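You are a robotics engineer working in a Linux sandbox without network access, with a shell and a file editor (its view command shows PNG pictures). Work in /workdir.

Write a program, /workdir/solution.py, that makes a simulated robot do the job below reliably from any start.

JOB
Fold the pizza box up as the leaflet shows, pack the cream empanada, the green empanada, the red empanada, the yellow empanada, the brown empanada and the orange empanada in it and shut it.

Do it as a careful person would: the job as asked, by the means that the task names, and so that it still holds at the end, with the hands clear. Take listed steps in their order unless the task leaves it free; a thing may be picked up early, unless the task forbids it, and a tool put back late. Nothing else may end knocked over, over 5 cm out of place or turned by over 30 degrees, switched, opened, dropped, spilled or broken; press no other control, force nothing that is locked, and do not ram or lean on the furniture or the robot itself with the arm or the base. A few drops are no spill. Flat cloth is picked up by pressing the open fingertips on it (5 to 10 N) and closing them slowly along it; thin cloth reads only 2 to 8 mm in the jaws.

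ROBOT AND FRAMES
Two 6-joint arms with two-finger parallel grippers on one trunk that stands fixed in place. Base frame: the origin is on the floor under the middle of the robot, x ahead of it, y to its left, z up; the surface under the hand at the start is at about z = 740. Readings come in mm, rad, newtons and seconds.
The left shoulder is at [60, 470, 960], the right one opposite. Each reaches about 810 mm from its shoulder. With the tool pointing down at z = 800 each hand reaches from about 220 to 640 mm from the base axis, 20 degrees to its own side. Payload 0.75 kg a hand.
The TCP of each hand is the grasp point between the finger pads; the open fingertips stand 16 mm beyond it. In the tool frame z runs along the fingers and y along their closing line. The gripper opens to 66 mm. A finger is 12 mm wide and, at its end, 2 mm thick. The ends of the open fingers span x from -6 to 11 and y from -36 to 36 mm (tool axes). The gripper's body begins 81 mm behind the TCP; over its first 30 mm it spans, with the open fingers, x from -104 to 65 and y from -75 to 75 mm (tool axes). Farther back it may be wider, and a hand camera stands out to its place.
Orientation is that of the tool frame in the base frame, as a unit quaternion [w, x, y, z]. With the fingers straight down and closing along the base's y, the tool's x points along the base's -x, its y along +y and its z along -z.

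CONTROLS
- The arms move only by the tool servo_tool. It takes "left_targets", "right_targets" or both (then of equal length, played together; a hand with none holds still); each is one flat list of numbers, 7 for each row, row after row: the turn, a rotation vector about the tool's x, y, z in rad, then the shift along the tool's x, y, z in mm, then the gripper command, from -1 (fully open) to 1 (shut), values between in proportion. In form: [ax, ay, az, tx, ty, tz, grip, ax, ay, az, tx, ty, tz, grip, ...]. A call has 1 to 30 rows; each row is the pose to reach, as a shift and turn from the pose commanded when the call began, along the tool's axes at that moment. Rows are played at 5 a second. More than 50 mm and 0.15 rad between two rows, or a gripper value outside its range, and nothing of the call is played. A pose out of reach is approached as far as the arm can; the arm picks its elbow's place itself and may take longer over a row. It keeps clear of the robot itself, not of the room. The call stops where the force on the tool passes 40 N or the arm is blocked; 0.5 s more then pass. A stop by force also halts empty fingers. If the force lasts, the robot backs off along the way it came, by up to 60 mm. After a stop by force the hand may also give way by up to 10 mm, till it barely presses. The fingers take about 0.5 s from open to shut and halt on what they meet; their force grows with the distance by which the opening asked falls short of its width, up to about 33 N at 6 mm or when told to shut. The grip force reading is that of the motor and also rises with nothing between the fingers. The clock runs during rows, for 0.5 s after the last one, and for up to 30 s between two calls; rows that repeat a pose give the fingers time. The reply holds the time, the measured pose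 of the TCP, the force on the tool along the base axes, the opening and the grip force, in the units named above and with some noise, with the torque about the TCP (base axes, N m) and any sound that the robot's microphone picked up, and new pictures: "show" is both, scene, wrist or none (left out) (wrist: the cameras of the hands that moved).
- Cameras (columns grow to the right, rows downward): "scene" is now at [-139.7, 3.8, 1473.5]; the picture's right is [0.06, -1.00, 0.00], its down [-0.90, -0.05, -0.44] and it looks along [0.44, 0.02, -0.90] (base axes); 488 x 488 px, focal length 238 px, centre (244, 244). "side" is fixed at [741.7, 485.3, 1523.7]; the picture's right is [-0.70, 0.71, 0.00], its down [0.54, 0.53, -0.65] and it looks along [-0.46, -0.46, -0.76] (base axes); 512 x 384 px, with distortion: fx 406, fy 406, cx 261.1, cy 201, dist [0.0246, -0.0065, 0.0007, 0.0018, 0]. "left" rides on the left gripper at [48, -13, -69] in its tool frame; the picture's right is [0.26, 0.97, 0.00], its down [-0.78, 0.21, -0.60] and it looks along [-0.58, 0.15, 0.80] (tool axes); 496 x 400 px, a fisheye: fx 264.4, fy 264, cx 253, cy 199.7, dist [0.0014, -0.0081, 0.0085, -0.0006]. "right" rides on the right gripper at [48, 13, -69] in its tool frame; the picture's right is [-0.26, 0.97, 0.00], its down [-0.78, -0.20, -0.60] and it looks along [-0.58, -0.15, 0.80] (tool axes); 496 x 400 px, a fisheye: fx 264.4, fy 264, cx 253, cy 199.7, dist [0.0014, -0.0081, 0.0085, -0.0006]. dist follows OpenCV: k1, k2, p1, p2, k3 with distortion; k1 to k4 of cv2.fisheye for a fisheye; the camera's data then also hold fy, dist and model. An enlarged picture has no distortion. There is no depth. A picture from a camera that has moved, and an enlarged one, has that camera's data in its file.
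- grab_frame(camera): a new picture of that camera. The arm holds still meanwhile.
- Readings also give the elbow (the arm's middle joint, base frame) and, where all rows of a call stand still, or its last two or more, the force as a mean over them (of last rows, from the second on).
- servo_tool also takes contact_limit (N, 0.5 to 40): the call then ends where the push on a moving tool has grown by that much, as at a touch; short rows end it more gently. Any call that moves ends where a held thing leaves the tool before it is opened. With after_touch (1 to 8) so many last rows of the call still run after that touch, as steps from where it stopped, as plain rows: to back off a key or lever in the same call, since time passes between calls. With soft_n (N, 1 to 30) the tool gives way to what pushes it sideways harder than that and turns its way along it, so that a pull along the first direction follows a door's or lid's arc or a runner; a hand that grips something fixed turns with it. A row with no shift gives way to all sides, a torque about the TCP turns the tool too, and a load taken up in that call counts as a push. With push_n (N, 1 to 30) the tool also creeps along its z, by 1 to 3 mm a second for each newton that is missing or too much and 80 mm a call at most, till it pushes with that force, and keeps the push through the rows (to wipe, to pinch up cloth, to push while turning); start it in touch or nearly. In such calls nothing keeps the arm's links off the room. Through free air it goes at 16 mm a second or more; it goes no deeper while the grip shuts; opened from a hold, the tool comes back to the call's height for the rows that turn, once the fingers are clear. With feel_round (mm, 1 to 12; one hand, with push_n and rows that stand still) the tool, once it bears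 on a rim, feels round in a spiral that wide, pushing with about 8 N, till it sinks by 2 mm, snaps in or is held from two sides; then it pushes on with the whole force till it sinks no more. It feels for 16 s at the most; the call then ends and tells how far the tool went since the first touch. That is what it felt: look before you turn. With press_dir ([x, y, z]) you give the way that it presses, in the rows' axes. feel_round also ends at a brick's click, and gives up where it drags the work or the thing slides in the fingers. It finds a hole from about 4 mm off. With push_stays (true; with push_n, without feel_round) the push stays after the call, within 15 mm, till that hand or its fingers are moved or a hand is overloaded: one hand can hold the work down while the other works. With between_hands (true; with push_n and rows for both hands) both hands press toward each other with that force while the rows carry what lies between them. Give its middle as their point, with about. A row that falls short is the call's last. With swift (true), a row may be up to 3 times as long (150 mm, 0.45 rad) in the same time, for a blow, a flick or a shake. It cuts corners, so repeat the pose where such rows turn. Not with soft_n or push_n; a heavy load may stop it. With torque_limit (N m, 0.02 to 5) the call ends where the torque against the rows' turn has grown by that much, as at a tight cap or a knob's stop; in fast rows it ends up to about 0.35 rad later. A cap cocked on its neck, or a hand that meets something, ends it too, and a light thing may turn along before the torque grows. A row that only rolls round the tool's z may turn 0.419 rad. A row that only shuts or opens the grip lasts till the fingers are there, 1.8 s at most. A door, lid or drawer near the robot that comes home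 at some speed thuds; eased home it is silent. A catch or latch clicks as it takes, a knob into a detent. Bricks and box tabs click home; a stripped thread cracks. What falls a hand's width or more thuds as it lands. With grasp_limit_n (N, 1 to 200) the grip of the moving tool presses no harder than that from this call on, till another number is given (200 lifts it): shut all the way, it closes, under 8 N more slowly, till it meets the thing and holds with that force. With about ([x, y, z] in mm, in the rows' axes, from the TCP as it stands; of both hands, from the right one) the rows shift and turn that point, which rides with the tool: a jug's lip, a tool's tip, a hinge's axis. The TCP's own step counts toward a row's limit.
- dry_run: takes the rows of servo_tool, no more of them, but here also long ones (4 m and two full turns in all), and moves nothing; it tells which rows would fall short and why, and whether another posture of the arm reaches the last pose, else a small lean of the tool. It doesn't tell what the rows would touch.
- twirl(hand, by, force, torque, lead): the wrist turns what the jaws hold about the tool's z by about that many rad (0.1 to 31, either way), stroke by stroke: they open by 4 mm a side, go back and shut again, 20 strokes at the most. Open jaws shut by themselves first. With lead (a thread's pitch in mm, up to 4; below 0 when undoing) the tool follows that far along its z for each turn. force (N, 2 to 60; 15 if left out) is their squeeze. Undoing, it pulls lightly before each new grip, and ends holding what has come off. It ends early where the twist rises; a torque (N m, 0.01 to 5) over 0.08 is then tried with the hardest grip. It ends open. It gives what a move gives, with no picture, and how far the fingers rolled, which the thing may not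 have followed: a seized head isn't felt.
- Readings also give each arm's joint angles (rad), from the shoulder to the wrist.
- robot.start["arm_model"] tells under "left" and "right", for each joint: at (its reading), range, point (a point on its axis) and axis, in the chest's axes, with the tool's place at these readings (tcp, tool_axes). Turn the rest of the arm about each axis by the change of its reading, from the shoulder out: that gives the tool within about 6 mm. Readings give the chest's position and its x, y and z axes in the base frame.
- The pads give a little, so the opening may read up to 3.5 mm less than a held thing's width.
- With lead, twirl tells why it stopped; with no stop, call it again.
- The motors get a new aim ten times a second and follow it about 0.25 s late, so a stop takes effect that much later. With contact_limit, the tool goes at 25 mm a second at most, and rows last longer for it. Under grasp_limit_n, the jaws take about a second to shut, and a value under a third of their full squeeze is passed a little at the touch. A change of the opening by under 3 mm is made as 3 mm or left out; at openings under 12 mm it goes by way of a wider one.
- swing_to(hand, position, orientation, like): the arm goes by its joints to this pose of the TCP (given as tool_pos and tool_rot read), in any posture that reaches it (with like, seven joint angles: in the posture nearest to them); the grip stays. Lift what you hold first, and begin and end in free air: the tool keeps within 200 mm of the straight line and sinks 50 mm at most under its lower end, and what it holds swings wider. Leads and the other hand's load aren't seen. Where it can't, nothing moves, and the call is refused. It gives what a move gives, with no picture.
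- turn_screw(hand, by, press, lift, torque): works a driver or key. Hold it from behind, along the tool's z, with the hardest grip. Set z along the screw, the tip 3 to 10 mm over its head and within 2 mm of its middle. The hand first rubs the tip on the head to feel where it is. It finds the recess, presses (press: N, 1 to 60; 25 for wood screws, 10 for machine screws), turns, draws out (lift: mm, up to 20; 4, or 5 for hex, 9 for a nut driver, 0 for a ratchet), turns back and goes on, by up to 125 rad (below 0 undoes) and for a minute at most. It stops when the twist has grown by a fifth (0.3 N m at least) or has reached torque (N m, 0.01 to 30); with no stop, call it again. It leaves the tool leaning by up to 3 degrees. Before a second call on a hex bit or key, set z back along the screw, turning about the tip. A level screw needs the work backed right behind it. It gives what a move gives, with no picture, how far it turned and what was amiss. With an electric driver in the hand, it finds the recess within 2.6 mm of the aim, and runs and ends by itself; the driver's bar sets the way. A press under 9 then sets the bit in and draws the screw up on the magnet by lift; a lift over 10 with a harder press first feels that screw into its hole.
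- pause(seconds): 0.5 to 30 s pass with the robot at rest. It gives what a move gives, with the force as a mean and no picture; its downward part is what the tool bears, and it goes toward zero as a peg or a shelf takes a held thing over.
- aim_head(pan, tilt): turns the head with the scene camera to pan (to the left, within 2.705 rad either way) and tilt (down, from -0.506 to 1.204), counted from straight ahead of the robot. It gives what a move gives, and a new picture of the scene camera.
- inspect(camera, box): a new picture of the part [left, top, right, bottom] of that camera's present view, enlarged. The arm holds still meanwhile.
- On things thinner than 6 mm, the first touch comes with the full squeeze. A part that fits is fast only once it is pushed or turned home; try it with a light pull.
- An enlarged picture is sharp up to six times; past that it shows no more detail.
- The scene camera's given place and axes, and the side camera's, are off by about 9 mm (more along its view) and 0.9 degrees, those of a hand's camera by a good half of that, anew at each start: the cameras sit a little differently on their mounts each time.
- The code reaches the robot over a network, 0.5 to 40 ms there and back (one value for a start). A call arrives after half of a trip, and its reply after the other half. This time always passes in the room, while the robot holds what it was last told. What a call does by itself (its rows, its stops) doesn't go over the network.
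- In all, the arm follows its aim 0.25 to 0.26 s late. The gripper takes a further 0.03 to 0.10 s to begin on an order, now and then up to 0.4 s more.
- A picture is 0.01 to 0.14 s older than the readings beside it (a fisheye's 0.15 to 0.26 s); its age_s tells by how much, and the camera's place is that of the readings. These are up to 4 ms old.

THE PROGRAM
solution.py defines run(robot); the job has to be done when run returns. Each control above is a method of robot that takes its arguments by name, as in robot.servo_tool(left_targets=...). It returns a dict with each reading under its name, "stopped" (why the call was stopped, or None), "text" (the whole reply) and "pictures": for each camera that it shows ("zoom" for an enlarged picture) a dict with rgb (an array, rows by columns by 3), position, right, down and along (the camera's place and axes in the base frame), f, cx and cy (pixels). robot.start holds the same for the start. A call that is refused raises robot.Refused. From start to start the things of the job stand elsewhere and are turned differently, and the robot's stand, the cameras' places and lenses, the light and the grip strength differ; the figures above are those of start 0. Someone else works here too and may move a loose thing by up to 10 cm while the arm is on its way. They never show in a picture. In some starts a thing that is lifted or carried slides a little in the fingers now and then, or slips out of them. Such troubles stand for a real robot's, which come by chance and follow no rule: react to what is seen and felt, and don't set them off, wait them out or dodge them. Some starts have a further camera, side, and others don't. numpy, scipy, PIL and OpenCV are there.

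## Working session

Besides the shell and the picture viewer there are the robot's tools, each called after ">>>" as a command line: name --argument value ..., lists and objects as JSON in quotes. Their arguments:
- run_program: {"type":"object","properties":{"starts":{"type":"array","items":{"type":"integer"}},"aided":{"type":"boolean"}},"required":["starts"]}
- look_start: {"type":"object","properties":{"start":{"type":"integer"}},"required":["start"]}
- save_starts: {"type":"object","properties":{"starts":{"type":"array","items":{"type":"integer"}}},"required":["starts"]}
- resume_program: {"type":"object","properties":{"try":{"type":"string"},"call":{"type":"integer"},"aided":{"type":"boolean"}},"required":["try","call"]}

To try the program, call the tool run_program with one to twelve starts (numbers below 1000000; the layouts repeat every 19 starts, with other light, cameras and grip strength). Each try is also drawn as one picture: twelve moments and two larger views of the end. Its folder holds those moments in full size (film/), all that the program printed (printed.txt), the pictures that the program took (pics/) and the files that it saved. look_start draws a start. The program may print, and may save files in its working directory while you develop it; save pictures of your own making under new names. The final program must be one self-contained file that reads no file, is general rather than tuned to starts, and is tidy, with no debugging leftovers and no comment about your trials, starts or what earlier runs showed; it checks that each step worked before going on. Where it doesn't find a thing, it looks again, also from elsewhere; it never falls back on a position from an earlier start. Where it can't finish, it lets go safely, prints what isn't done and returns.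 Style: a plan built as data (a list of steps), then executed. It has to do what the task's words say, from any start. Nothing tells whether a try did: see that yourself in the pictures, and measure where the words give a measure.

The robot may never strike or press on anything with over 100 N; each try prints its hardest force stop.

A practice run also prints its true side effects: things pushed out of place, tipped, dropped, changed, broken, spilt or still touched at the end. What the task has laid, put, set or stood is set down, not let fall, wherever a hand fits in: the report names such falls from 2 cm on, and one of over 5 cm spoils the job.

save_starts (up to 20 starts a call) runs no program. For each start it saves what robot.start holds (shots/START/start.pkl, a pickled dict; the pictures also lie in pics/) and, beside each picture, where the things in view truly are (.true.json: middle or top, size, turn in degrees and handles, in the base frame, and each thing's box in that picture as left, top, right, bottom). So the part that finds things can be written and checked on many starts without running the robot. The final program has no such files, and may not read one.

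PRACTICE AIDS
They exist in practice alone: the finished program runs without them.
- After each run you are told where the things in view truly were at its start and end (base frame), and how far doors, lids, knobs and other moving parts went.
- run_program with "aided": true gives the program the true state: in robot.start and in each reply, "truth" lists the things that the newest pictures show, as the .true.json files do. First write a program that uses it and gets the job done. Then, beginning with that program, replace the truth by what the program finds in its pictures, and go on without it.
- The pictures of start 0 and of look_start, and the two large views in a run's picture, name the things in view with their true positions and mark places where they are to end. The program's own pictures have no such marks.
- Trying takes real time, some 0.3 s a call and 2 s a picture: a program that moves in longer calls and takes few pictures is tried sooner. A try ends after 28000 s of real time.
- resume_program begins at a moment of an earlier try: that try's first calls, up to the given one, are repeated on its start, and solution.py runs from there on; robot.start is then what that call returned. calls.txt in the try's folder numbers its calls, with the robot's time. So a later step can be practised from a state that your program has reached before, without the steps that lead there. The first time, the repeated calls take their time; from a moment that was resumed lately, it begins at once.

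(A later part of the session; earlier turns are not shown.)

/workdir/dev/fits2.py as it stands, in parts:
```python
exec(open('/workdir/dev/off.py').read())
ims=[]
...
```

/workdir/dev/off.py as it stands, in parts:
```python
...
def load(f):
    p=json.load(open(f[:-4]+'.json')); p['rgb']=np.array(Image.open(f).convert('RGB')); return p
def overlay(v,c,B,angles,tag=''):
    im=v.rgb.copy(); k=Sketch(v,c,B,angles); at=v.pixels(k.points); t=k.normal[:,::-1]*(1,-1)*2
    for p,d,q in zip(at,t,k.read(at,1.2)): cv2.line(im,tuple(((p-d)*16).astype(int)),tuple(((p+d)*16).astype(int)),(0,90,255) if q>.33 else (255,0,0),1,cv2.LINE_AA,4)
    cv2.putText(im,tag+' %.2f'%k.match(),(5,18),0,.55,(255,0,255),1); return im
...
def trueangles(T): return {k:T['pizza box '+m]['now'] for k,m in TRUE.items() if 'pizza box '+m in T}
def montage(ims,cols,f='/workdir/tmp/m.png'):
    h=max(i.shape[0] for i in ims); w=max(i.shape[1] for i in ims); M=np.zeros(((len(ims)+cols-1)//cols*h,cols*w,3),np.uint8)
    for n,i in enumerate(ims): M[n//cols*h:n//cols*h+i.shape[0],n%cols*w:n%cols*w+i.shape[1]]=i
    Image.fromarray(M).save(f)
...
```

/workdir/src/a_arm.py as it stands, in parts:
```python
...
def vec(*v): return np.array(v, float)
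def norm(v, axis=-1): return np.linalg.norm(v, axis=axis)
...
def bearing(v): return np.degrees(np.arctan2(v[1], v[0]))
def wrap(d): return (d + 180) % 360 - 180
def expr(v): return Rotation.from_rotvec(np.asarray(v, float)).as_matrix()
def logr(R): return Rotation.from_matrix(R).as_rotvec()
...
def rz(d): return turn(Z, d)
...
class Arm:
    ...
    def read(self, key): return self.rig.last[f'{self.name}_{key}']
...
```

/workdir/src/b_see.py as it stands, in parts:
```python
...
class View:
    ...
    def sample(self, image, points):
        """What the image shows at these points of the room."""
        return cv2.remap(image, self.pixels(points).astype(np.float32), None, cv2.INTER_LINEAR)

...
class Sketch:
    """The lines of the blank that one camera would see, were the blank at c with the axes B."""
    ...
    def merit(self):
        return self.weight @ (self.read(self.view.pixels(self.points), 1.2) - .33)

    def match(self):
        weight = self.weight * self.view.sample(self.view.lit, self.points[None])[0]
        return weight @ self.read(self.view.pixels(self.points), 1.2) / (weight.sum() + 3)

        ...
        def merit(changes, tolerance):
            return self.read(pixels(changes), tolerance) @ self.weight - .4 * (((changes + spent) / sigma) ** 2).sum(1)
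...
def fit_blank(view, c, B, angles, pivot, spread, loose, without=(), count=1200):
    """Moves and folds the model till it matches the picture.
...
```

>>> run_program --starts '[29,30,32,33,37]' --aided true

```text
start 29: the program ran to its end; ended at 13 s after 15 calls; force stops 0; side effects: none; picture: runs/111_start29/film.png
truly, at the start (base frame, mm): pizza box middle [332.0, -224.0, 741.0], turned 157.0 degrees; empanada middle [414.0, 202.0, 754.0], turned -164.0 degrees; pizza box inside top [331.0, -225.0, 743.0], turned 157.0 degrees; empanada middle [510.0, 223.0, 754.0], turned -174.0 degrees; empanada middle [430.0, 126.0, 754.0], turned -171.0 degrees; empanada middle [527.0, 146.0, 754.0], turned -161.0 degrees; empanada middle [446.0, 50.0, 754.0], turned -163.0 degrees; empanada middle [542.0, 70.0, 754.0], turned -172.0 degrees; baking sheet middle [478.0, 138.0, 744.0], turned -168.0 degrees; pizza box front wall middle [384.0, -104.0, 741.0], turned to -0.0 degrees (shut 90.0, open 0.0); pizza box inner wall middle [405.0, -54.0, 741.0], turned to 0.0 degrees (shut 90.0, open 0.0); pizza box wall top middle [395.0, -78.0, 741.0], turned to 0.0 degrees (shut 90.0, open 0.0); pizza box right front ear middle [269.0, -52.0, 741.0], turned to -0.0 degrees (shut 90.0, open 0.0); pizza box right side middle [217.0, -174.0, 741.0], turned to 0.0 degrees (shut 90.0, open 0.0); pizza box left front ear middle [500.0, -152.0, 741.0], turned to -0.0 degrees (shut 90.0, open 0.0); pizza box left side middle [447.0, -274.0, 741.0], turned to 0.0 degrees (shut 90.0, open 0.0)
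truly, at the end (base frame, mm): pizza box middle [332.0, -224.0, 741.0], turned 157.0 degrees; empanada middle [414.0, 202.0, 754.0], turned -164.0 degrees; pizza box inside top [331.0, -225.0, 743.0], turned 157.0 degrees; empanada middle [510.0, 223.0, 754.0], turned -174.0 degrees; empanada middle [430.0, 126.0, 754.0], turned -171.0 degrees; empanada middle [527.0, 146.0, 754.0], turned -161.0 degrees; empanada middle [446.0, 50.0, 754.0], turned -163.0 degrees; empanada middle [542.0, 70.0, 754.0], turned -172.0 degrees; pizza box back wall middle [280.0, -344.0, 741.0], turned to -0.0 degrees (shut 90.0, open 0.0); baking sheet middle [478.0, 138.0, 744.0], turned -168.0 degrees; pizza box left back ear middle [395.0, -393.0, 741.0], turned to 0.0 degrees (shut 90.0, open 0.0); pizza box right back ear middle [165.0, -293.0, 741.0], turned to 0.0 degrees (shut 90.0, open 0.0); pizza box left side middle [447.0, -274.0, 741.0], turned to 0.0 degrees (shut 90.0, open 0.0); pizza box lid middle [230.0, -459.0, 741.0], turned to 0.0 degrees (shut 90.0, open 0.0); pizza box right side middle [217.0, -174.0, 741.0], turned to 0.0 degrees (shut 90.0, open 0.0); pizza box left lid wing middle [335.0, -508.0, 741.0], turned to 0.0 degrees (shut 90.0, open 0.0)
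truly, parts that move: pizza box front wall turns from 90 (shut) to 0 (open) degrees: -0 at the start, -0 to -0 on the way, -0 at the end; pizza box inner wall turns from 90 (shut) to 0 (open) degrees: 0 at the start, 0 to 0 on the way, 0 at the end; pizza box wall top turns from 90 (shut) to 0 (open) degrees: 0 at the start, 0 to 0 on the way, 0 at the end; pizza box right front ear turns from 90 (shut) to 0 (open) degrees: -0 at the start, -0 to -0 on the way, -0 at the end; pizza box right side turns from 90 (shut) to 0 (open) degrees: 0 at the start, 0 to 0 on the way, 0 at the end; pizza box left front ear turns from 90 (shut) to 0 (open) degrees: -0 at the start, -0 to -0 on the way, -0 at the end; pizza box left side turns from 90 (shut) to 0 (open) degrees: 0 at the start, 0 to 0 on the way, 0 at the end; pizza box left lid wing turns from 90 (shut) to 0 (open) degrees: 0 at the start, 0 to 0 on the way, 0 at the end

start 30: the program ran to its end; ended at 13 s after 15 calls; force stops 0; side effects: none; picture: runs/111_start30/film.png
truly, at the start (base frame, mm): pizza box middle [366.0, -150.0, 741.0], turned 178.0 degrees; empanada middle [599.0, 167.0, 754.0], turned 46.0 degrees; pizza box inside top [366.0, -151.0, 743.0], turned 178.0 degrees; empanada middle [526.0, 101.0, 754.0], turned 36.0 degrees; empanada middle [547.0, 225.0, 754.0], turned 39.0 degrees; empanada middle [473.0, 159.0, 754.0], turned 49.0 degrees; empanada middle [495.0, 283.0, 754.0], turned 47.0 degrees; empanada middle [422.0, 218.0, 754.0], turned 38.0 degrees; pizza box front wall middle [372.0, -19.0, 741.0], turned to -0.0 degrees (shut 90.0, open 0.0); pizza box wall top middle [373.0, 8.0, 741.0], turned to 0.0 degrees (shut 90.0, open 0.0); pizza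 box right front ear middle [246.0, -12.0, 741.0], turned to -0.0 degrees (shut 90.0, open 0.0); pizza box right side middle [240.0, -144.0, 741.0], turned to 0.0 degrees (shut 90.0, open 0.0); pizza box inner wall middle [374.0, 35.0, 741.0], turned to 0.0 degrees (shut 90.0, open 0.0); pizza box left front ear middle [497.0, -23.0, 741.0], turned to -0.0 degrees (shut 90.0, open 0.0); pizza box left side middle [491.0, -155.0, 741.0], turned to 0.0 degrees (shut 90.0, open 0.0); baking sheet middle [511.0, 191.0, 744.0], turned 42.0 degrees
truly, at the end (base frame, mm): pizza box middle [366.0, -150.0, 741.0], turned 178.0 degrees; empanada middle [599.0, 167.0, 754.0], turned 46.0 degrees; pizza box inside top [366.0, -151.0, 743.0], turned 178.0 degrees; empanada middle [526.0, 101.0, 754.0], turned 36.0 degrees; empanada middle [547.0, 225.0, 754.0], turned 39.0 degrees; empanada middle [473.0, 159.0, 754.0], turned 49.0 degrees; empanada middle [495.0, 283.0, 754.0], turned 47.0 degrees; empanada middle [422.0, 218.0, 754.0], turned 38.0 degrees; pizza box back wall middle [360.0, -280.0, 741.0], turned to -0.0 degrees (shut 90.0, open 0.0); baking sheet middle [511.0, 191.0, 744.0], turned 42.0 degrees; pizza box left back ear middle [486.0, -285.0, 741.0], turned to 0.0 degrees (shut 90.0, open 0.0); pizza box right back ear middle [235.0, -274.0, 741.0], turned to 0.0 degrees (shut 90.0, open 0.0); pizza box lid middle [355.0, -406.0, 741.0], turned to 0.0 degrees (shut 90.0, open 0.0); pizza box left side middle [491.0, -155.0, 741.0], turned to 0.0 degrees (shut 90.0, open 0.0); pizza box right side middle [240.0, -144.0, 741.0], turned to 0.0 degrees (shut 90.0, open 0.0); pizza box inner wall middle [374.0, 35.0, 741.0], turned to 0.0 degrees (shut 90.0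, open 0.0)
truly, parts that move: pizza box front wall turns from 90 (shut) to 0 (open) degrees: -0 at the start, -0 to -0 on the way, -0 at the end; pizza box wall top turns from 90 (shut) to 0 (open) degrees: 0 at the start, 0 to 0 on the way, 0 at the end; pizza box right front ear turns from 90 (shut) to 0 (open) degrees: -0 at the start, -0 to -0 on the way, -0 at the end; pizza box right side turns from 90 (shut) to 0 (open) degrees: 0 at the start, 0 to 0 on the way, 0 at the end; pizza box inner wall turns from 90 (shut) to 0 (open) degrees: 0 at the start, 0 to 0 on the way, 0 at the end; pizza box left front ear turns from 90 (shut) to 0 (open) degrees: -0 at the start, -0 to -0 on the way, -0 at the end; pizza box left side turns from 90 (shut) to 0 (open) degrees: 0 at the start, 0 to 0 on the way, 0 at the end; pizza box back wall turns from 90 (shut) to 0 (open) degrees: -0 at the start, -0 to -0 on the way, -0 at the end

start 32: the program ran to its end; ended at 12 s after 15 calls; force stops 0; side effects: none; picture: runs/111_start32/film.png
truly, at the start (base frame, mm): pizza box middle [342.0, -364.0, 741.0], turned 163.0 degrees; empanada middle [469.0, 148.0, 754.0], turned 176.0 degrees; pizza box inside top [342.0, -365.0, 743.0], turned 163.0 degrees; empanada middle [566.0, 135.0, 754.0], turned 166.0 degrees; empanada middle [458.0, 71.0, 754.0], turned 169.0 degrees; empanada middle [556.0, 57.0, 754.0], turned 179.0 degrees; empanada middle [447.0, -6.0, 754.0], turned 177.0 degrees; empanada middle [545.0, -20.0, 754.0], turned 168.0 degrees; pizza box leaflet middle [618.0, -408.0, 873.0], turned -97.0 degrees; pizza box left side middle [462.0, -400.0, 741.0], turned to 0.0 degrees (shut 90.0, open 0.0); pizza box left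 front ear middle [500.0, -273.0, 741.0], turned to -0.0 degrees (shut 90.0, open 0.0); baking sheet middle [507.0, 66.0, 744.0], turned 172.0 degrees; pizza box front wall middle [380.0, -238.0, 741.0], turned to -0.0 degrees (shut 90.0, open 0.0); pizza box wall top middle [388.0, -212.0, 741.0], turned to 0.0 degrees (shut 90.0, open 0.0); pizza box left back ear middle [425.0, -524.0, 741.0], turned to 0.0 degrees (shut 90.0, open 0.0); pizza box inner wall middle [395.0, -186.0, 741.0], turned to 0.0 degrees (shut 90.0, open 0.0)
truly, at the end (base frame, mm): pizza box middle [342.0, -364.0, 741.0], turned 163.0 degrees; empanada middle [469.0, 148.0, 754.0], turned 176.0 degrees; pizza box inside top [342.0, -365.0, 743.0], turned 163.0 degrees; empanada middle [566.0, 135.0, 754.0], turned 166.0 degrees; empanada middle [458.0, 71.0, 754.0], turned 169.0 degrees; empanada middle [556.0, 57.0, 754.0], turned 179.0 degrees; empanada middle [447.0, -6.0, 754.0], turned 177.0 degrees; empanada middle [545.0, -20.0, 754.0], turned 168.0 degrees; pizza box back wall middle [304.0, -489.0, 741.0], turned to -0.0 degrees (shut 90.0, open 0.0); baking sheet middle [507.0, 66.0, 744.0], turned 172.0 degrees; pizza box left back ear middle [425.0, -524.0, 741.0], turned to 0.0 degrees (shut 90.0, open 0.0); pizza box right back ear middle [184.0, -452.0, 741.0], turned to 0.0 degrees (shut 90.0, open 0.0); pizza box lid middle [268.0, -609.0, 741.0], turned to 0.0 degrees (shut 90.0, open 0.0); pizza box left side middle [462.0, -400.0, 741.0], turned to 0.0 degrees (shut 90.0, open 0.0); pizza box right side middle [222.0, -327.0, 741.0], turned to 0.0 degrees (shut 90.0, open 0.0); pizza box left lid wing middle [378.0, -646.0, 741.0], turned to 0.0 degrees (shut 90.0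, open 0.0)
truly, parts that move: pizza box left side turns from 90 (shut) to 0 (open) degrees: 0 at the start, 0 to 0 on the way, 0 at the end; pizza box left front ear turns from 90 (shut) to 0 (open) degrees: -0 at the start, -0 to -0 on the way, -0 at the end; pizza box front wall turns from 90 (shut) to 0 (open) degrees: -0 at the start, -0 to -0 on the way, -0 at the end; pizza box wall top turns from 90 (shut) to 0 (open) degrees: 0 at the start, 0 to 0 on the way, 0 at the end; pizza box left back ear turns from 90 (shut) to 0 (open) degrees: 0 at the start, 0 to 0 on the way, 0 at the end; pizza box inner wall turns from 90 (shut) to 0 (open) degrees: 0 at the start, 0 to 0 on the way, 0 at the end; pizza box back wall turns from 90 (shut) to 0 (open) degrees: -0 at the start, -0 to -0 on the way, -0 at the end; pizza box lid turns from 90 (shut) to 0 (open) degrees: 0 at the start, 0 to 0 on the way, 0 at the end

start 33: the program ran to its end; ended at 13 s after 15 calls; force stops 0; side effects: none; picture: runs/111_start33/film.png
truly, at the start (base frame, mm): pizza box middle [379.0, -256.0, 742.0], turned 167.0 degrees; empanada middle [325.0, 106.0, 756.0], turned -159.0 degrees; pizza box inside top [379.0, -258.0, 743.0], turned 167.0 degrees; empanada middle [419.0, 134.0, 755.0], turned -169.0 degrees; empanada middle [347.0, 31.0, 757.0], turned -166.0 degrees; empanada middle [442.0, 59.0, 756.0], turned -156.0 degrees; empanada middle [369.0, -44.0, 757.0], turned -158.0 degrees; empanada middle [464.0, -16.0, 757.0], turned -167.0 degrees; pizza box front wall middle [409.0, -129.0, 742.0], turned to 0.0 degrees (shut 90.0, open 0.0); pizza box left side middle [502.0, -285.0, 742.0], turned to -0.0 degrees (shut 90.0, open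 0.0); pizza box right side middle [257.0, -227.0, 742.0], turned to 0.0 degrees (shut 90.0, open 0.0); pizza box wall top middle [416.0, -102.0, 742.0], turned to -0.0 degrees (shut 90.0, open 0.0); pizza box back wall middle [349.0, -384.0, 742.0], turned to 0.0 degrees (shut 90.0, open 0.0); baking sheet middle [394.0, 46.0, 746.0], turned -163.0 degrees; pizza box inner wall middle [422.0, -76.0, 742.0], turned to -0.0 degrees (shut 90.0, open 0.0); pizza box left front ear middle [532.0, -156.0, 742.0], turned to -0.0 degrees (shut 90.0, open 0.0)
truly, at the end (base frame, mm): pizza box middle [379.0, -256.0, 742.0], turned 167.0 degrees; empanada middle [325.0, 106.0, 756.0], turned -159.0 degrees; pizza box inside top [379.0, -258.0, 743.0], turned 167.0 degrees; empanada middle [419.0, 134.0, 755.0], turned -169.0 degrees; empanada middle [347.0, 31.0, 757.0], turned -166.0 degrees; empanada middle [442.0, 59.0, 756.0], turned -156.0 degrees; empanada middle [369.0, -44.0, 757.0], turned -158.0 degrees; empanada middle [464.0, -16.0, 757.0], turned -167.0 degrees; pizza box back wall middle [349.0, -384.0, 742.0], turned to 0.0 degrees (shut 90.0, open 0.0); baking sheet middle [394.0, 46.0, 746.0], turned -163.0 degrees; pizza box left back ear middle [471.0, -412.0, 742.0], turned to 0.0 degrees (shut 90.0, open 0.0); pizza box right back ear middle [227.0, -354.0, 741.0], turned to 0.0 degrees (shut 90.0, open 0.0); pizza box left side middle [502.0, -285.0, 742.0], turned to -0.0 degrees (shut 90.0, open 0.0); pizza box lid middle [320.0, -506.0, 742.0], turned to -0.0 degrees (shut 90.0, open 0.0); pizza box right side middle [257.0, -227.0, 742.0], turned to 0.0 degrees (shut 90.0, open 0.0); pizza box left lid wing middle [432.0, -536.0, 742.0], turned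 to 0.0 degrees (shut 90.0, open 0.0)
truly, parts that move: pizza box front wall turns from 90 (shut) to 0 (open) degrees: 0 at the start, 0 to 0 on the way, 0 at the end; pizza box left side turns from 90 (shut) to 0 (open) degrees: -0 at the start, -0 to -0 on the way, -0 at the end; pizza box right side turns from 90 (shut) to 0 (open) degrees: 0 at the start, 0 to 0 on the way, 0 at the end; pizza box wall top turns from 90 (shut) to 0 (open) degrees: -0 at the start, -0 to -0 on the way, -0 at the end; pizza box back wall turns from 90 (shut) to 0 (open) degrees: 0 at the start, 0 to 0 on the way, 0 at the end; pizza box inner wall turns from 90 (shut) to 0 (open) degrees: -0 at the start, -0 to -0 on the way, -0 at the end; pizza box left front ear turns from 90 (shut) to 0 (open) degrees: -0 at the start, -0 to -0 on the way, -0 at the end; pizza box right front ear turns from 90 (shut) to 0 (open) degrees: -0 at the start, -0 to -0 on the way, -0 at the end

start 37: the program ran to its end; ended at 13 s after 15 calls; force stops 0; side effects: none; picture: runs/111_start37/film.png
truly, at the start (base frame, mm): pizza box middle [383.0, -314.0, 741.0], turned 170.0 degrees; empanada middle [460.0, 176.0, 754.0], turned 135.0 degrees; pizza box inside top [383.0, -316.0, 743.0], turned 170.0 degrees; empanada middle [524.0, 101.0, 754.0], turned 125.0 degrees; empanada middle [401.0, 126.0, 754.0], turned 128.0 degrees; empanada middle [465.0, 50.0, 754.0], turned 138.0 degrees; empanada middle [341.0, 75.0, 754.0], turned 136.0 degrees; empanada middle [405.0, 0.0, 754.0], turned 127.0 degrees; pizza box right front ear middle [282.0, -162.0, 741.0], turned to -0.0 degrees (shut 90.0, open 0.0); pizza box wall top middle [410.0, -158.0, 741.0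], turned to 0.0 degrees (shut 90.0, open 0.0); pizza box front wall middle [405.0, -185.0, 741.0], turned to -0.0 degrees (shut 90.0, open 0.0); pizza box inner wall middle [414.0, -132.0, 741.0], turned to 0.0 degrees (shut 90.0, open 0.0); pizza box right side middle [259.0, -293.0, 741.0], turned to 0.0 degrees (shut 90.0, open 0.0); baking sheet middle [434.0, 89.0, 744.0], turned 131.0 degrees; pizza box left front ear middle [529.0, -205.0, 741.0], turned to -0.0 degrees (shut 90.0, open 0.0); pizza box left side middle [507.0, -336.0, 741.0], turned to 0.0 degrees (shut 90.0, open 0.0)
truly, at the end (base frame, mm): pizza box middle [383.0, -314.0, 741.0], turned 170.0 degrees; empanada middle [460.0, 176.0, 754.0], turned 135.0 degrees; pizza box inside top [383.0, -316.0, 743.0], turned 170.0 degrees; empanada middle [524.0, 101.0, 754.0], turned 125.0 degrees; empanada middle [401.0, 126.0, 754.0], turned 128.0 degrees; empanada middle [465.0, 50.0, 754.0], turned 138.0 degrees; empanada middle [341.0, 75.0, 754.0], turned 136.0 degrees; empanada middle [405.0, 0.0, 754.0], turned 127.0 degrees; pizza box back wall middle [361.0, -443.0, 741.0], turned to -0.0 degrees (shut 90.0, open 0.0); baking sheet middle [434.0, 89.0, 744.0], turned 131.0 degrees; pizza box left back ear middle [484.0, -464.0, 741.0], turned to 0.0 degrees (shut 90.0, open 0.0); pizza box right back ear middle [237.0, -421.0, 741.0], turned to 0.0 degrees (shut 90.0, open 0.0); pizza box lid middle [339.0, -567.0, 741.0], turned to 0.0 degrees (shut 90.0, open 0.0); pizza box left side middle [507.0, -336.0, 741.0], turned to 0.0 degrees (shut 90.0, open 0.0); pizza box right side middle [259.0, -293.0, 741.0], turned to 0.0 degrees (shut 90.0, open 0.0); pizza box left lid wing middle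 [453.0, -590.0, 741.0], turned to 0.0 degrees (shut 90.0, open 0.0)
truly, parts that move: pizza box right front ear turns from 90 (shut) to 0 (open) degrees: -0 at the start, -0 to -0 on the way, -0 at the end; pizza box wall top turns from 90 (shut) to 0 (open) degrees: 0 at the start, 0 to 0 on the way, 0 at the end; pizza box front wall turns from 90 (shut) to 0 (open) degrees: -0 at the start, -0 to -0 on the way, -0 at the end; pizza box inner wall turns from 90 (shut) to 0 (open) degrees: 0 at the start, 0 to 0 on the way, 0 at the end; pizza box right side turns from 90 (shut) to 0 (open) degrees: 0 at the start, 0 to 0 on the way, 0 at the end; pizza box left front ear turns from 90 (shut) to 0 (open) degrees: -0 at the start, -0 to -0 on the way, -0 at the end; pizza box left side turns from 90 (shut) to 0 (open) degrees: 0 at the start, 0 to 0 on the way, 0 at the end; pizza box lid turns from 90 (shut) to 0 (open) degrees: 0 at the start, 0 to 0 on the way, 0 at the end
```

```bash
cd /workdir; cat >> dev/off.py <<'E'
def surveys(): return {int(f.split('start')[1].split('/')[0]):pickle.load(open(f,'rb')) for f in sorted(glob.glob('/workdir/runs/11[01]_*/survey.pkl'))}
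E
cat > tmp/a.py <<'E'
exec(open('/workdir/dev/off.py').read())
S=surveys(); ims=[]
for n,s in S.items():
    v=View(s['scene']); xs,ys=np.meshgrid(np.arange(900,100,-3.5),np.arange(600,-1100,-3.5),indexing='ij')
    im=v.sample(v.rgb,np.stack([xs,ys,xs*0+741],-1)).copy()
    for x in range(200,900,100): cv2.putText(im,'-%d'%x,(0,int((900-x)/3.5)+3),0,.3,(255,0,0))
    for y in range(-800,600,200): cv2.putText(im,'|%d'%y,(int((600-y)/3.5),225),0,.3,(255,0,0))
    cv2.putText(im,str(n),(440,20),0,.7,(255,0,255),2); ims.append(im)
montage(ims,3)
E
python3 tmp/a.py
```

```text
(no output)
```

View /workdir/tmp/m.png

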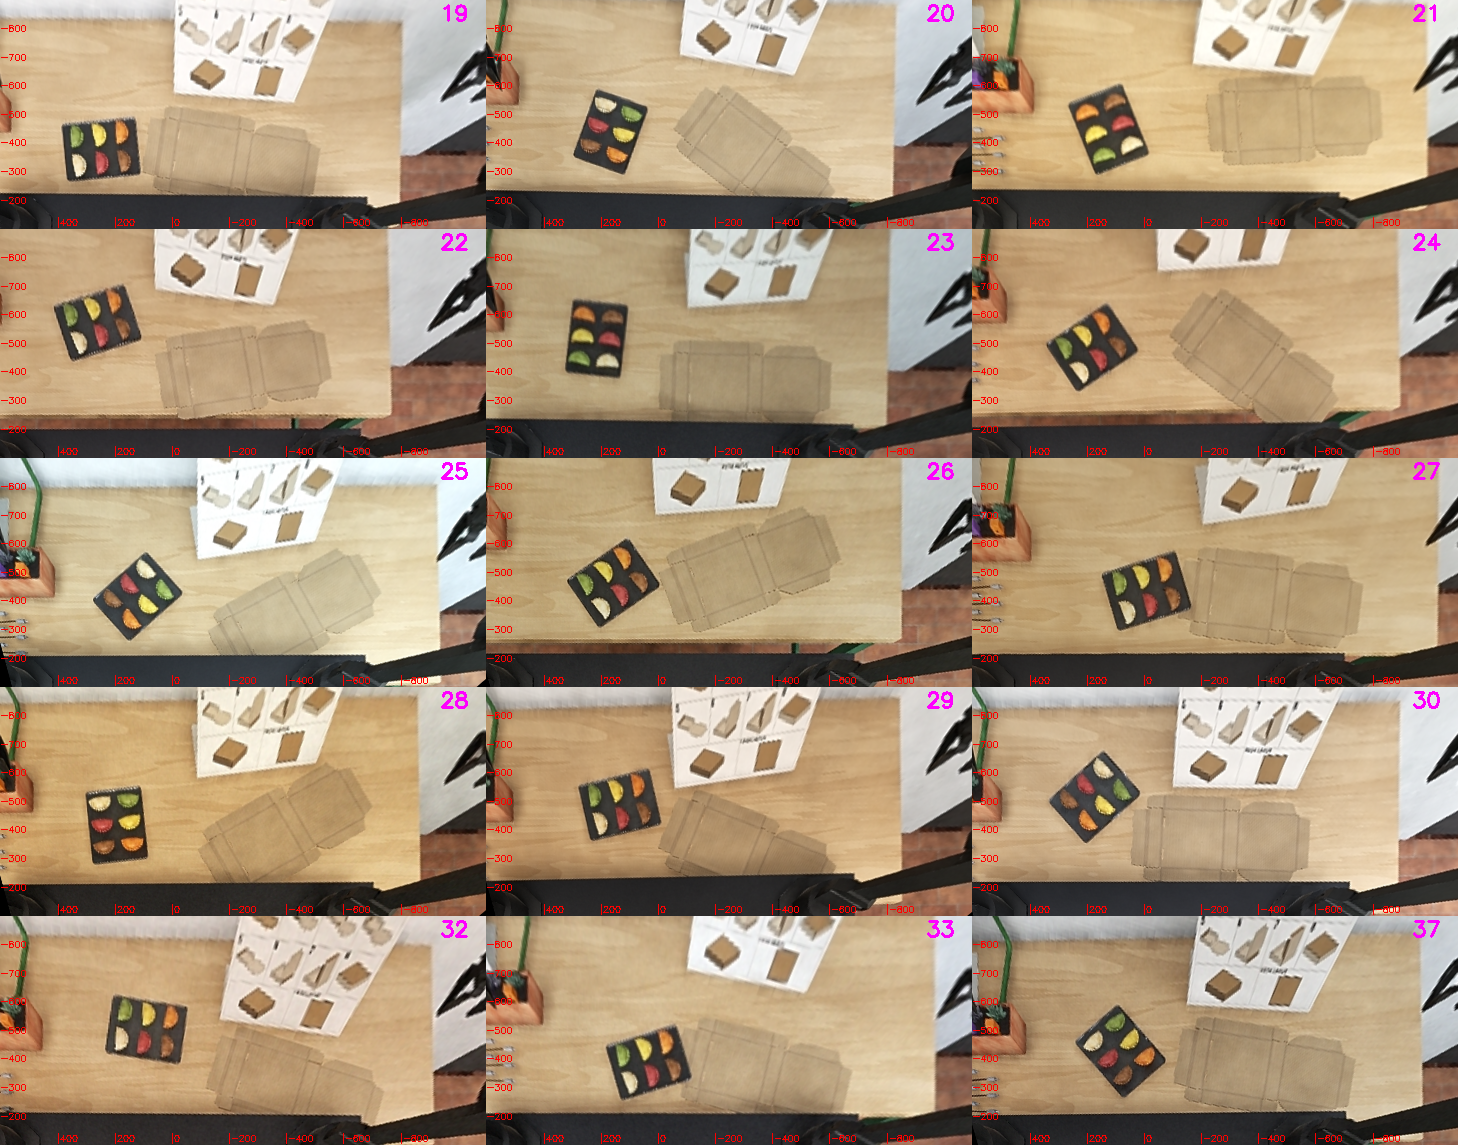

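```bash
cd /workdir; cat > tmp/a.py <<'E'
exec(open('/workdir/dev/off.py').read())
S=surveys(); ims=[]
for n in (25,33,32):
    ims+=[cv2.resize(S[n][k]['rgb'],None,fx=.75,fy=.75,interpolation=cv2.INTER_AREA) for k in ('wide','sheet','right','left')]
montage(ims,4)
E
python3 tmp/a.py
```

```text
(no output)
```

View /workdir/tmp/m.png

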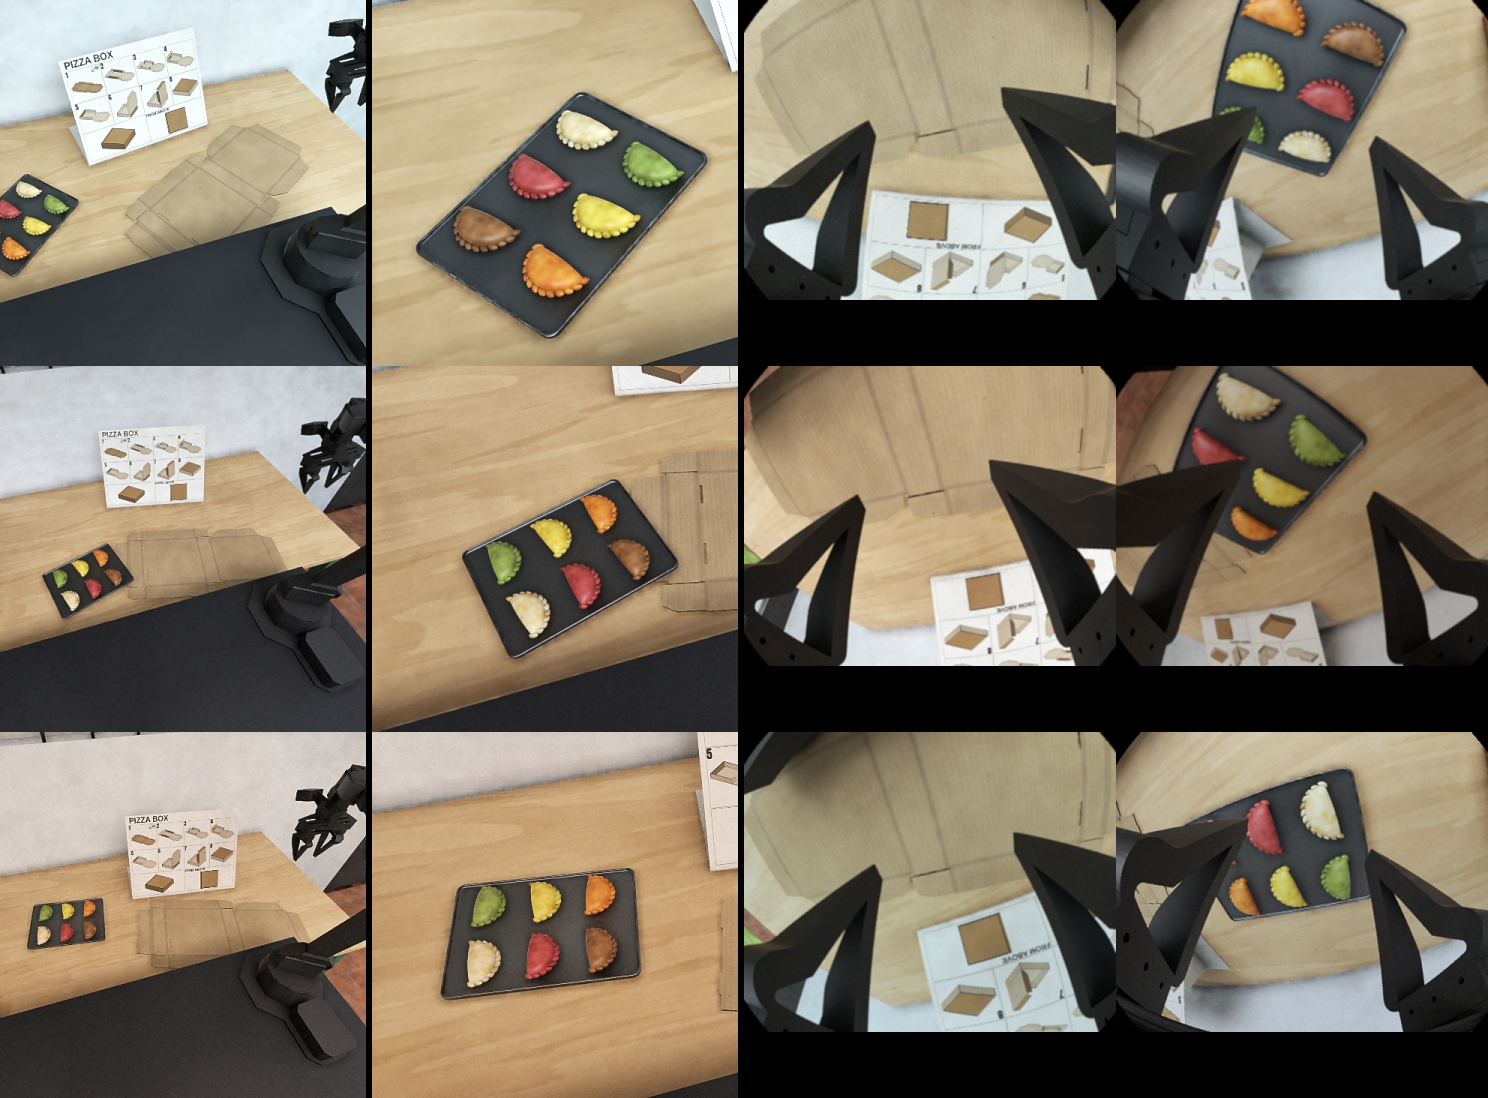

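```bash
cd /workdir; cat > tmp/a.py <<'E'
exec(open('/workdir/dev/off.py').read())
S=surveys(); ims=[]
for n,s in S.items():
    b=s['truth']['pizza box']; tc,ty=vec(*b['centre'][:2],743),wrap(b['yaw']-180)
    v=View(s['wide']); t0=time.time(); c0=vec(400,-280,743); res=[]
    for yaw in range(-60,61,12):
        f=fit_blank(v,c0,rz(yaw),{},c0-rz(yaw)@Y*90,(100,150,.1,.05,.05,5),{},count=6000); k=Sketch(v,*f); res.append((k.merit(),k.match(),f))
    res.sort(key=lambda r:-r[0]); m,q,(c,B,_)=res[0]
    wrong=[r[:2] for r in res if norm(r[2][0]-c)>15 or abs(bearing((B.T@r[2][1])[:,0]))>4]
    v2=View(s['blank']); f2=fit_blank(v2,c,B,{},c,(8,8,12,1,1,2),{}); k2=Sketch(v2,*f2)
    print(n,'%.1fs'%(time.time()-t0),c-tc,'%.1f'%(bearing(B[:,0])-ty),'m %.0f %.2f'%(m,q),'wrong %.0f %.2f'%wrong[0],'|',f2[0]-tc,np.degrees(logr(f2[1]@rz(-ty))),'%.0f %.2f'%(k2.merit(),k2.match()))
E
python3 tmp/a.py
```

```text
19 3.3s [-0.2 -4.7 -0. ] -0.9 m 55 0.64 wrong -1 0.10 | [ 1.3 -5.8 -2.8] [ 0.2 -0.6 -0.7] 87 0.67
20 3.3s [-8.9 -1.  -0. ] -2.6 m 19 0.45 wrong 11 0.14 | [  7.5  -9.5 -26.5] [ 0.3  0.3 -1.5] 83 0.69
21 3.1s [12.7 -0.1  0. ] -0.1 m 57 0.65 wrong 0 0.31 | [7.  3.6 7.8] [ 0.9 -0.1  0.4] 108 0.69
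22 3.1s [-18.3  19.4  -0. ] -0.3 m 50 0.62 wrong -2 0.31 | [-15.6  17.1  -3.7] [1.  0.7 0.2] 100 0.72
23 3.1s [ 4.6 -9.8  0. ] -0.6 m 50 0.60 wrong -0 0.07 | [ 11.4 -13.6 -12.2] [-0.2  0.3 -0.6] 100 0.71
24 3.1s [3.1 4.6 0. ] 1.0 m 51 0.67 wrong 14 0.41 | [1.4 5.9 2.5] [ 0.  -0.1  1. ] 87 0.70
25 3.2s [-12.3   2.7   0. ] 0.8 m 35 0.54 wrong 8 0.12 | [-5.  -1.6 -9. ] [-0.   1.   0.5] 81 0.65
26 3.1s [ 0.7  1.5 -0. ] 0.4 m 59 0.64 wrong 20 0.54 | [-6.7  4.7  9.9] [-0.   0.1  0.3] 110 0.69
27 3.0s [ 4.6 -8.7 -0. ] 0.5 m 27 0.48 wrong -5 0.17 | [-10.6   7.2  25.3] [-0.3 -0.7  0.4] 107 0.70
28 3.0s [ -6.9 -18.4   0. ] 0.8 m 54 0.63 wrong 8 0.11 | [ -2.3 -20.7  -6.6] [-0.6  0.8  0.5] 97 0.68
29 3.1s [17.8 -2.8 -0. ] 0.7 m 48 0.65 wrong -2 0.00 | [21.4 -4.3 -5.1] [-0.   0.1  1. ] 74 0.67
30 3.2s [  1.4 -21.3   0. ] -0.3 m 60 0.59 wrong -5 0.13 | [ -4.1 -17.7   9.7] [-0.8 -0.  -0.7] 112 0.68
32 3.2s [-12.7  20.7   0. ] -0.6 m 30 0.57 wrong 5 0.10 | [-13.5  20.    1.3] [1.2 0.4 0.4] 58 0.64
33 3.3s [ -8.2 -15.1  -0. ] -0.4 m 37 0.59 wrong 6 0.15 | [ -8.5 -14.6   0.5] [-0.2  0.1 -0.5] 68 0.65
37 3.3s [ -4.2 -13.9  -0. ] 1.1 m 59 0.62 wrong 4 0.16 | [-9.8 -8.7  9.4] [-0.3  0.2  0.8] 106 0.68
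```

```bash
cd /workdir; cat > dev/fits.py <<'E'
exec(open('/workdir/dev/off.py').read())
fs=sorted(glob.glob('/workdir/runs/*/fit_*.pkl'))[int(sys.argv[1])::2]; rng=np.random.default_rng(1); out=[]
for f in fs:
    try: cam,p,a,r,T=pickle.load(open(f,'rb'))
    except Exception as e: continue
    if r is None or r['match'].mean()<.4 or not a[5] or max(a[5].values())<5: continue
    v=View(cam); v.p=p; ta=trueangles(T); name=max(a[5],key=a[5].get); pivot=a[3]
    if name not in ta or name in('top','inner'): continue
    Q=expr(np.radians(rng.normal(size=3)*1.5)); c=pivot+Q@(r['c']-pivot)+rng.normal(size=3)*(7,7,3); B=Q@r['B']
    an={k:x+rng.normal()*2*(x>5) for k,x in ta.items()}; t0=time.time()
    c1,B1,an1=fit_blank(v,c,B,an,pivot,(10,10,5,2.5,2.5,3),{k:3 for k,x in an.items() if x>5 and k!=name},without=(name,))
    res=[]
    for g in range(0,120,8):
        ff=fit_blank(v,c1,B1,{**an1,name:g},pivot,(1.5,1.5,1.5,.4,.4,.4),{name:4},count=48); res.append((Sketch(v,*ff).merit(),ff))
    m,ff=max(res,key=lambda x:x[0]); sec=max(x[0] for x in res if abs(x[1][2][name]-ff[2][name])>10)
    d=(pivot-ff[0])@ff[1]-(pivot-r['c'])@r['B']; e=ff[2][name]-ta[name]
    out.append((f,name,ta[name],e,norm(d),Sketch(v,*ff).match(),m,m-sec,ff))
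pickle.dump(out,open(f'/workdir/tmp/fits{sys.argv[1]}.pkl','wb'))
E
(python3 dev/fits.py 0 & python3 dev/fits.py 1; wait); cat > tmp/b.py <<'E'
exec(open('/workdir/dev/off.py').read())
o=sum((pickle.load(open(f'/workdir/tmp/fits{i}.pkl','rb')) for i in (0,1)),[])
print(len(o),'angle err pct',np.percentile([abs(x[3]) for x in o],[50,80,90,95,100]),'pose',np.percentile([x[4] for x in o],[50,80,90,95,100]),'match',np.percentile([x[5]*100 for x in o],[0,5,50]))
for x in o:
    if abs(x[3])>5 or x[4]>5: print(x[0][14:],x[1],'%.0f e%.0f d%.1f q%.2f m%.0f gap%.1f'%x[2:8])
E
python3 tmp/b.py
```

```text
135 angle err pct [ 2.3  5.4  8.4 14.4 78.1] pose [ 3.2  6.   7.5  8.7 18.4] match [43.9 53.9 61.7]
068_start7/fit_155.pkl far wing 26 e-26 d3.4 q0.72 m70 gap0.3
068_start7/fit_170.pkl far wing 30 e-12 d4.0 q0.70 m65 gap1.3
068_start7/fit_257.pkl near wing 83 e-5 d4.8 q0.67 m42 gap4.8
068_start7/fit_456.pkl far side 75 e-6 d4.3 q0.60 m48 gap9.5
068_start7/fit_87.pkl flap 42 e3 d6.6 q0.68 m42 gap8.1
068_start7/fit_97.pkl flap 85 e-1 d5.1 q0.66 m39 gap2.4
069_start4/fit_110.pkl far side 66 e-5 d4.8 q0.63 m49 gap10.5
069_start4/fit_122.pkl far side 76 e-8 d6.7 q0.61 m48 gap10.1
069_start4/fit_249.pkl near front ear 0 e6 d2.4 q0.56 m51 gap3.0
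069_start4/fit_293.pkl near back ear -1 e8 d0.9 q0.63 m73 gap1.5
069_start4/fit_98.pkl far side 34 e-5 d2.1 q0.63 m48 gap0.7
071_start4/fit_153.pkl far side 77 e-7 d1.9 q0.58 m48 gap9.0
071_start4/fit_364.pkl far front ear 2 e1 d5.8 q0.54 m25 gap2.7
071_start4/fit_95.pkl far side 20 e-5 d2.0 q0.62 m51 gap1.5
071_start7/fit_104.pkl far side 26 e-17 d4.0 q0.63 m52 gap0.3
071_start7/fit_116.pkl far side 39 e-7 d2.1 q0.65 m47 gap7.5
071_start7/fit_128.pkl far side 67 e-7 d6.6 q0.62 m49 gap8.7
071_start7/fit_55.pkl far side 1 e7 d3.3 q0.61 m51 gap4.7
086_start4/fit_779.pkl near wing 83 e-5 d7.1 q0.58 m27 gap2.7
086_start4/fit_794.pkl near wing 95 e-4 d12.9 q0.54 m22 gap1.4
086_start4/fit_928.pkl flap 1 e-2 d7.5 q0.60 m29 gap1.7
086_start4/fit_941.pkl flap 1 e-2 d8.0 q0.60 m28 gap1.1
086_start4/fit_955.pkl flap 0 e-1 d6.4 q0.60 m29 gap1.2
086_start4/fit_968.pkl flap 0 e-1 d6.2 q0.59 m26 gap0.5
086_start4/fit_982.pkl flap 0 e-0 d9.4 q0.60 m28 gap0.2
086_start4/fit_995.pkl flap 0 e-2 d8.6 q0.61 m29 gap0.3
088_start4/fit_1052.pkl flap 7 e-8 d8.9 q0.56 m25 gap0.0
088_start4/fit_1066.pkl flap 10 e78 d8.0 q0.63 m25 gap0.3
088_start4/fit_1086.pkl flap 31 e2 d8.5 q0.62 m29 gap1.6
088_start4/fit_1099.pkl flap 40 e1 d6.5 q0.66 m30 gap5.8
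088_start4/fit_1113.pkl flap 82 e2 d11.5 q0.63 m27 gap4.1
088_start4/fit_1130.pkl flap 96 e-12 d8.9 q0.63 m29 gap0.1
090_start4/fit_1184.pkl near back ear 76 e-1 d5.7 q0.64 m52 gap1.8
107_start4/fit_1783.pkl lid 78 e0 d13.8 q0.73 m27 gap11.0
068_start7/fit_125.pkl far wing 4 e2 d6.0 q0.70 m65 gap2.9
068_start7/fit_137.pkl far wing 5 e-5 d5.0 q0.68 m64 gap1.5
068_start7/fit_182.pkl far wing 55 e-4 d7.7 q0.68 m61 gap5.4
068_start7/fit_193.pkl far wing 81 e-1 d8.3 q0.63 m56 gap2.0
068_start7/fit_420.pkl far side 22 e-8 d4.2 q0.59 m43 gap0.6
068_start7/fit_436.pkl far side 37 e-10 d1.7 q0.62 m50 gap1.0
068_start7/fit_446.pkl far side 68 e-5 d1.9 q0.57 m43 gap7.9
068_start7/fit_60.pkl flap 7 e-9 d4.2 q0.62 m38 gap0.2
069_start4/fit_61.pkl far side 18 e-9 d1.7 q0.61 m49 gap1.7
071_start4/fit_114.pkl far side 34 e-9 d1.3 q0.63 m52 gap1.7
071_start7/fit_140.pkl far side 74 e-5 d2.4 q0.63 m51 gap8.6
072_start4/fit_314.pkl near side 76 e-6 d5.0 q0.58 m42 gap6.0
072_start4/fit_351.pkl far back ear 70 e1 d6.7 q0.59 m45 gap3.9
072_start4/fit_365.pkl near front ear 80 e-2 d6.4 q0.59 m49 gap2.3
086_start4/fit_1009.pkl flap 0 e16 d7.5 q0.60 m29 gap0.1
086_start4/fit_1023.pkl flap 0 e23 d6.2 q0.59 m27 gap0.5
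086_start4/fit_857.pkl far wing 32 e-14 d4.9 q0.69 m53 gap0.3
086_start4/fit_870.pkl far wing 45 e-6 d5.3 q0.67 m48 gap6.2
086_start4/fit_899.pkl far wing 97 e-16 d7.4 q0.61 m43 gap0.2
090_start4/fit_1162.pkl far back ear 77 e2 d7.3 q0.70 m56 gap2.5
090_start4/fit_1175.pkl near back ear 74 e2 d5.2 q0.63 m48 gap2.2
106_start4/fit_1781.pkl lid 61 e-48 d18.4 q0.44 m21 gap2.0
```

```bash
cd /workdir; cat > tmp/b.py <<'E'
exec(open('/workdir/dev/off.py').read())
o=sum((pickle.load(open(f'/workdir/tmp/fits{i}.pkl','rb')) for i in (0,1)),[]); ims=[]
for x in o:
    if any(k in x[0] for k in ('069_start4/fit_122','068_start7/fit_436','086_start4/fit_794')):
        cam,p,a,r,T=pickle.load(open(x[0],'rb')); v=View(cam); v.p=p
        ims+=[v.rgb,overlay(v,*x[8],'new'),overlay(v,r['c'],r['B'],trueangles(T),'old pose true ang')]
        print(np.degrees(logr(x[8][1]@r['B'].T)),(p-r['c'])@r['B'],(p-x[8][0])@x[8][1],r['angles'][x[1]],x[2])
montage(ims,3)
E
python3 tmp/b.py
```

```text
[-0.3 -1.5  0.1] [104.6 -86.  262.1] [111.8 -88.8 258.1] 73.1140601556427 76.2
[-0.8  1.7  0.8] [ -92.5 -187.6  262.4] [-107.2 -190.3  265.7] 91.51593743649147 95.1
[-0.1  0.5  0.1] [102.9 -85.7 255.5] [100.6 -86.2 256.3] 33.727648356661334 36.6
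```

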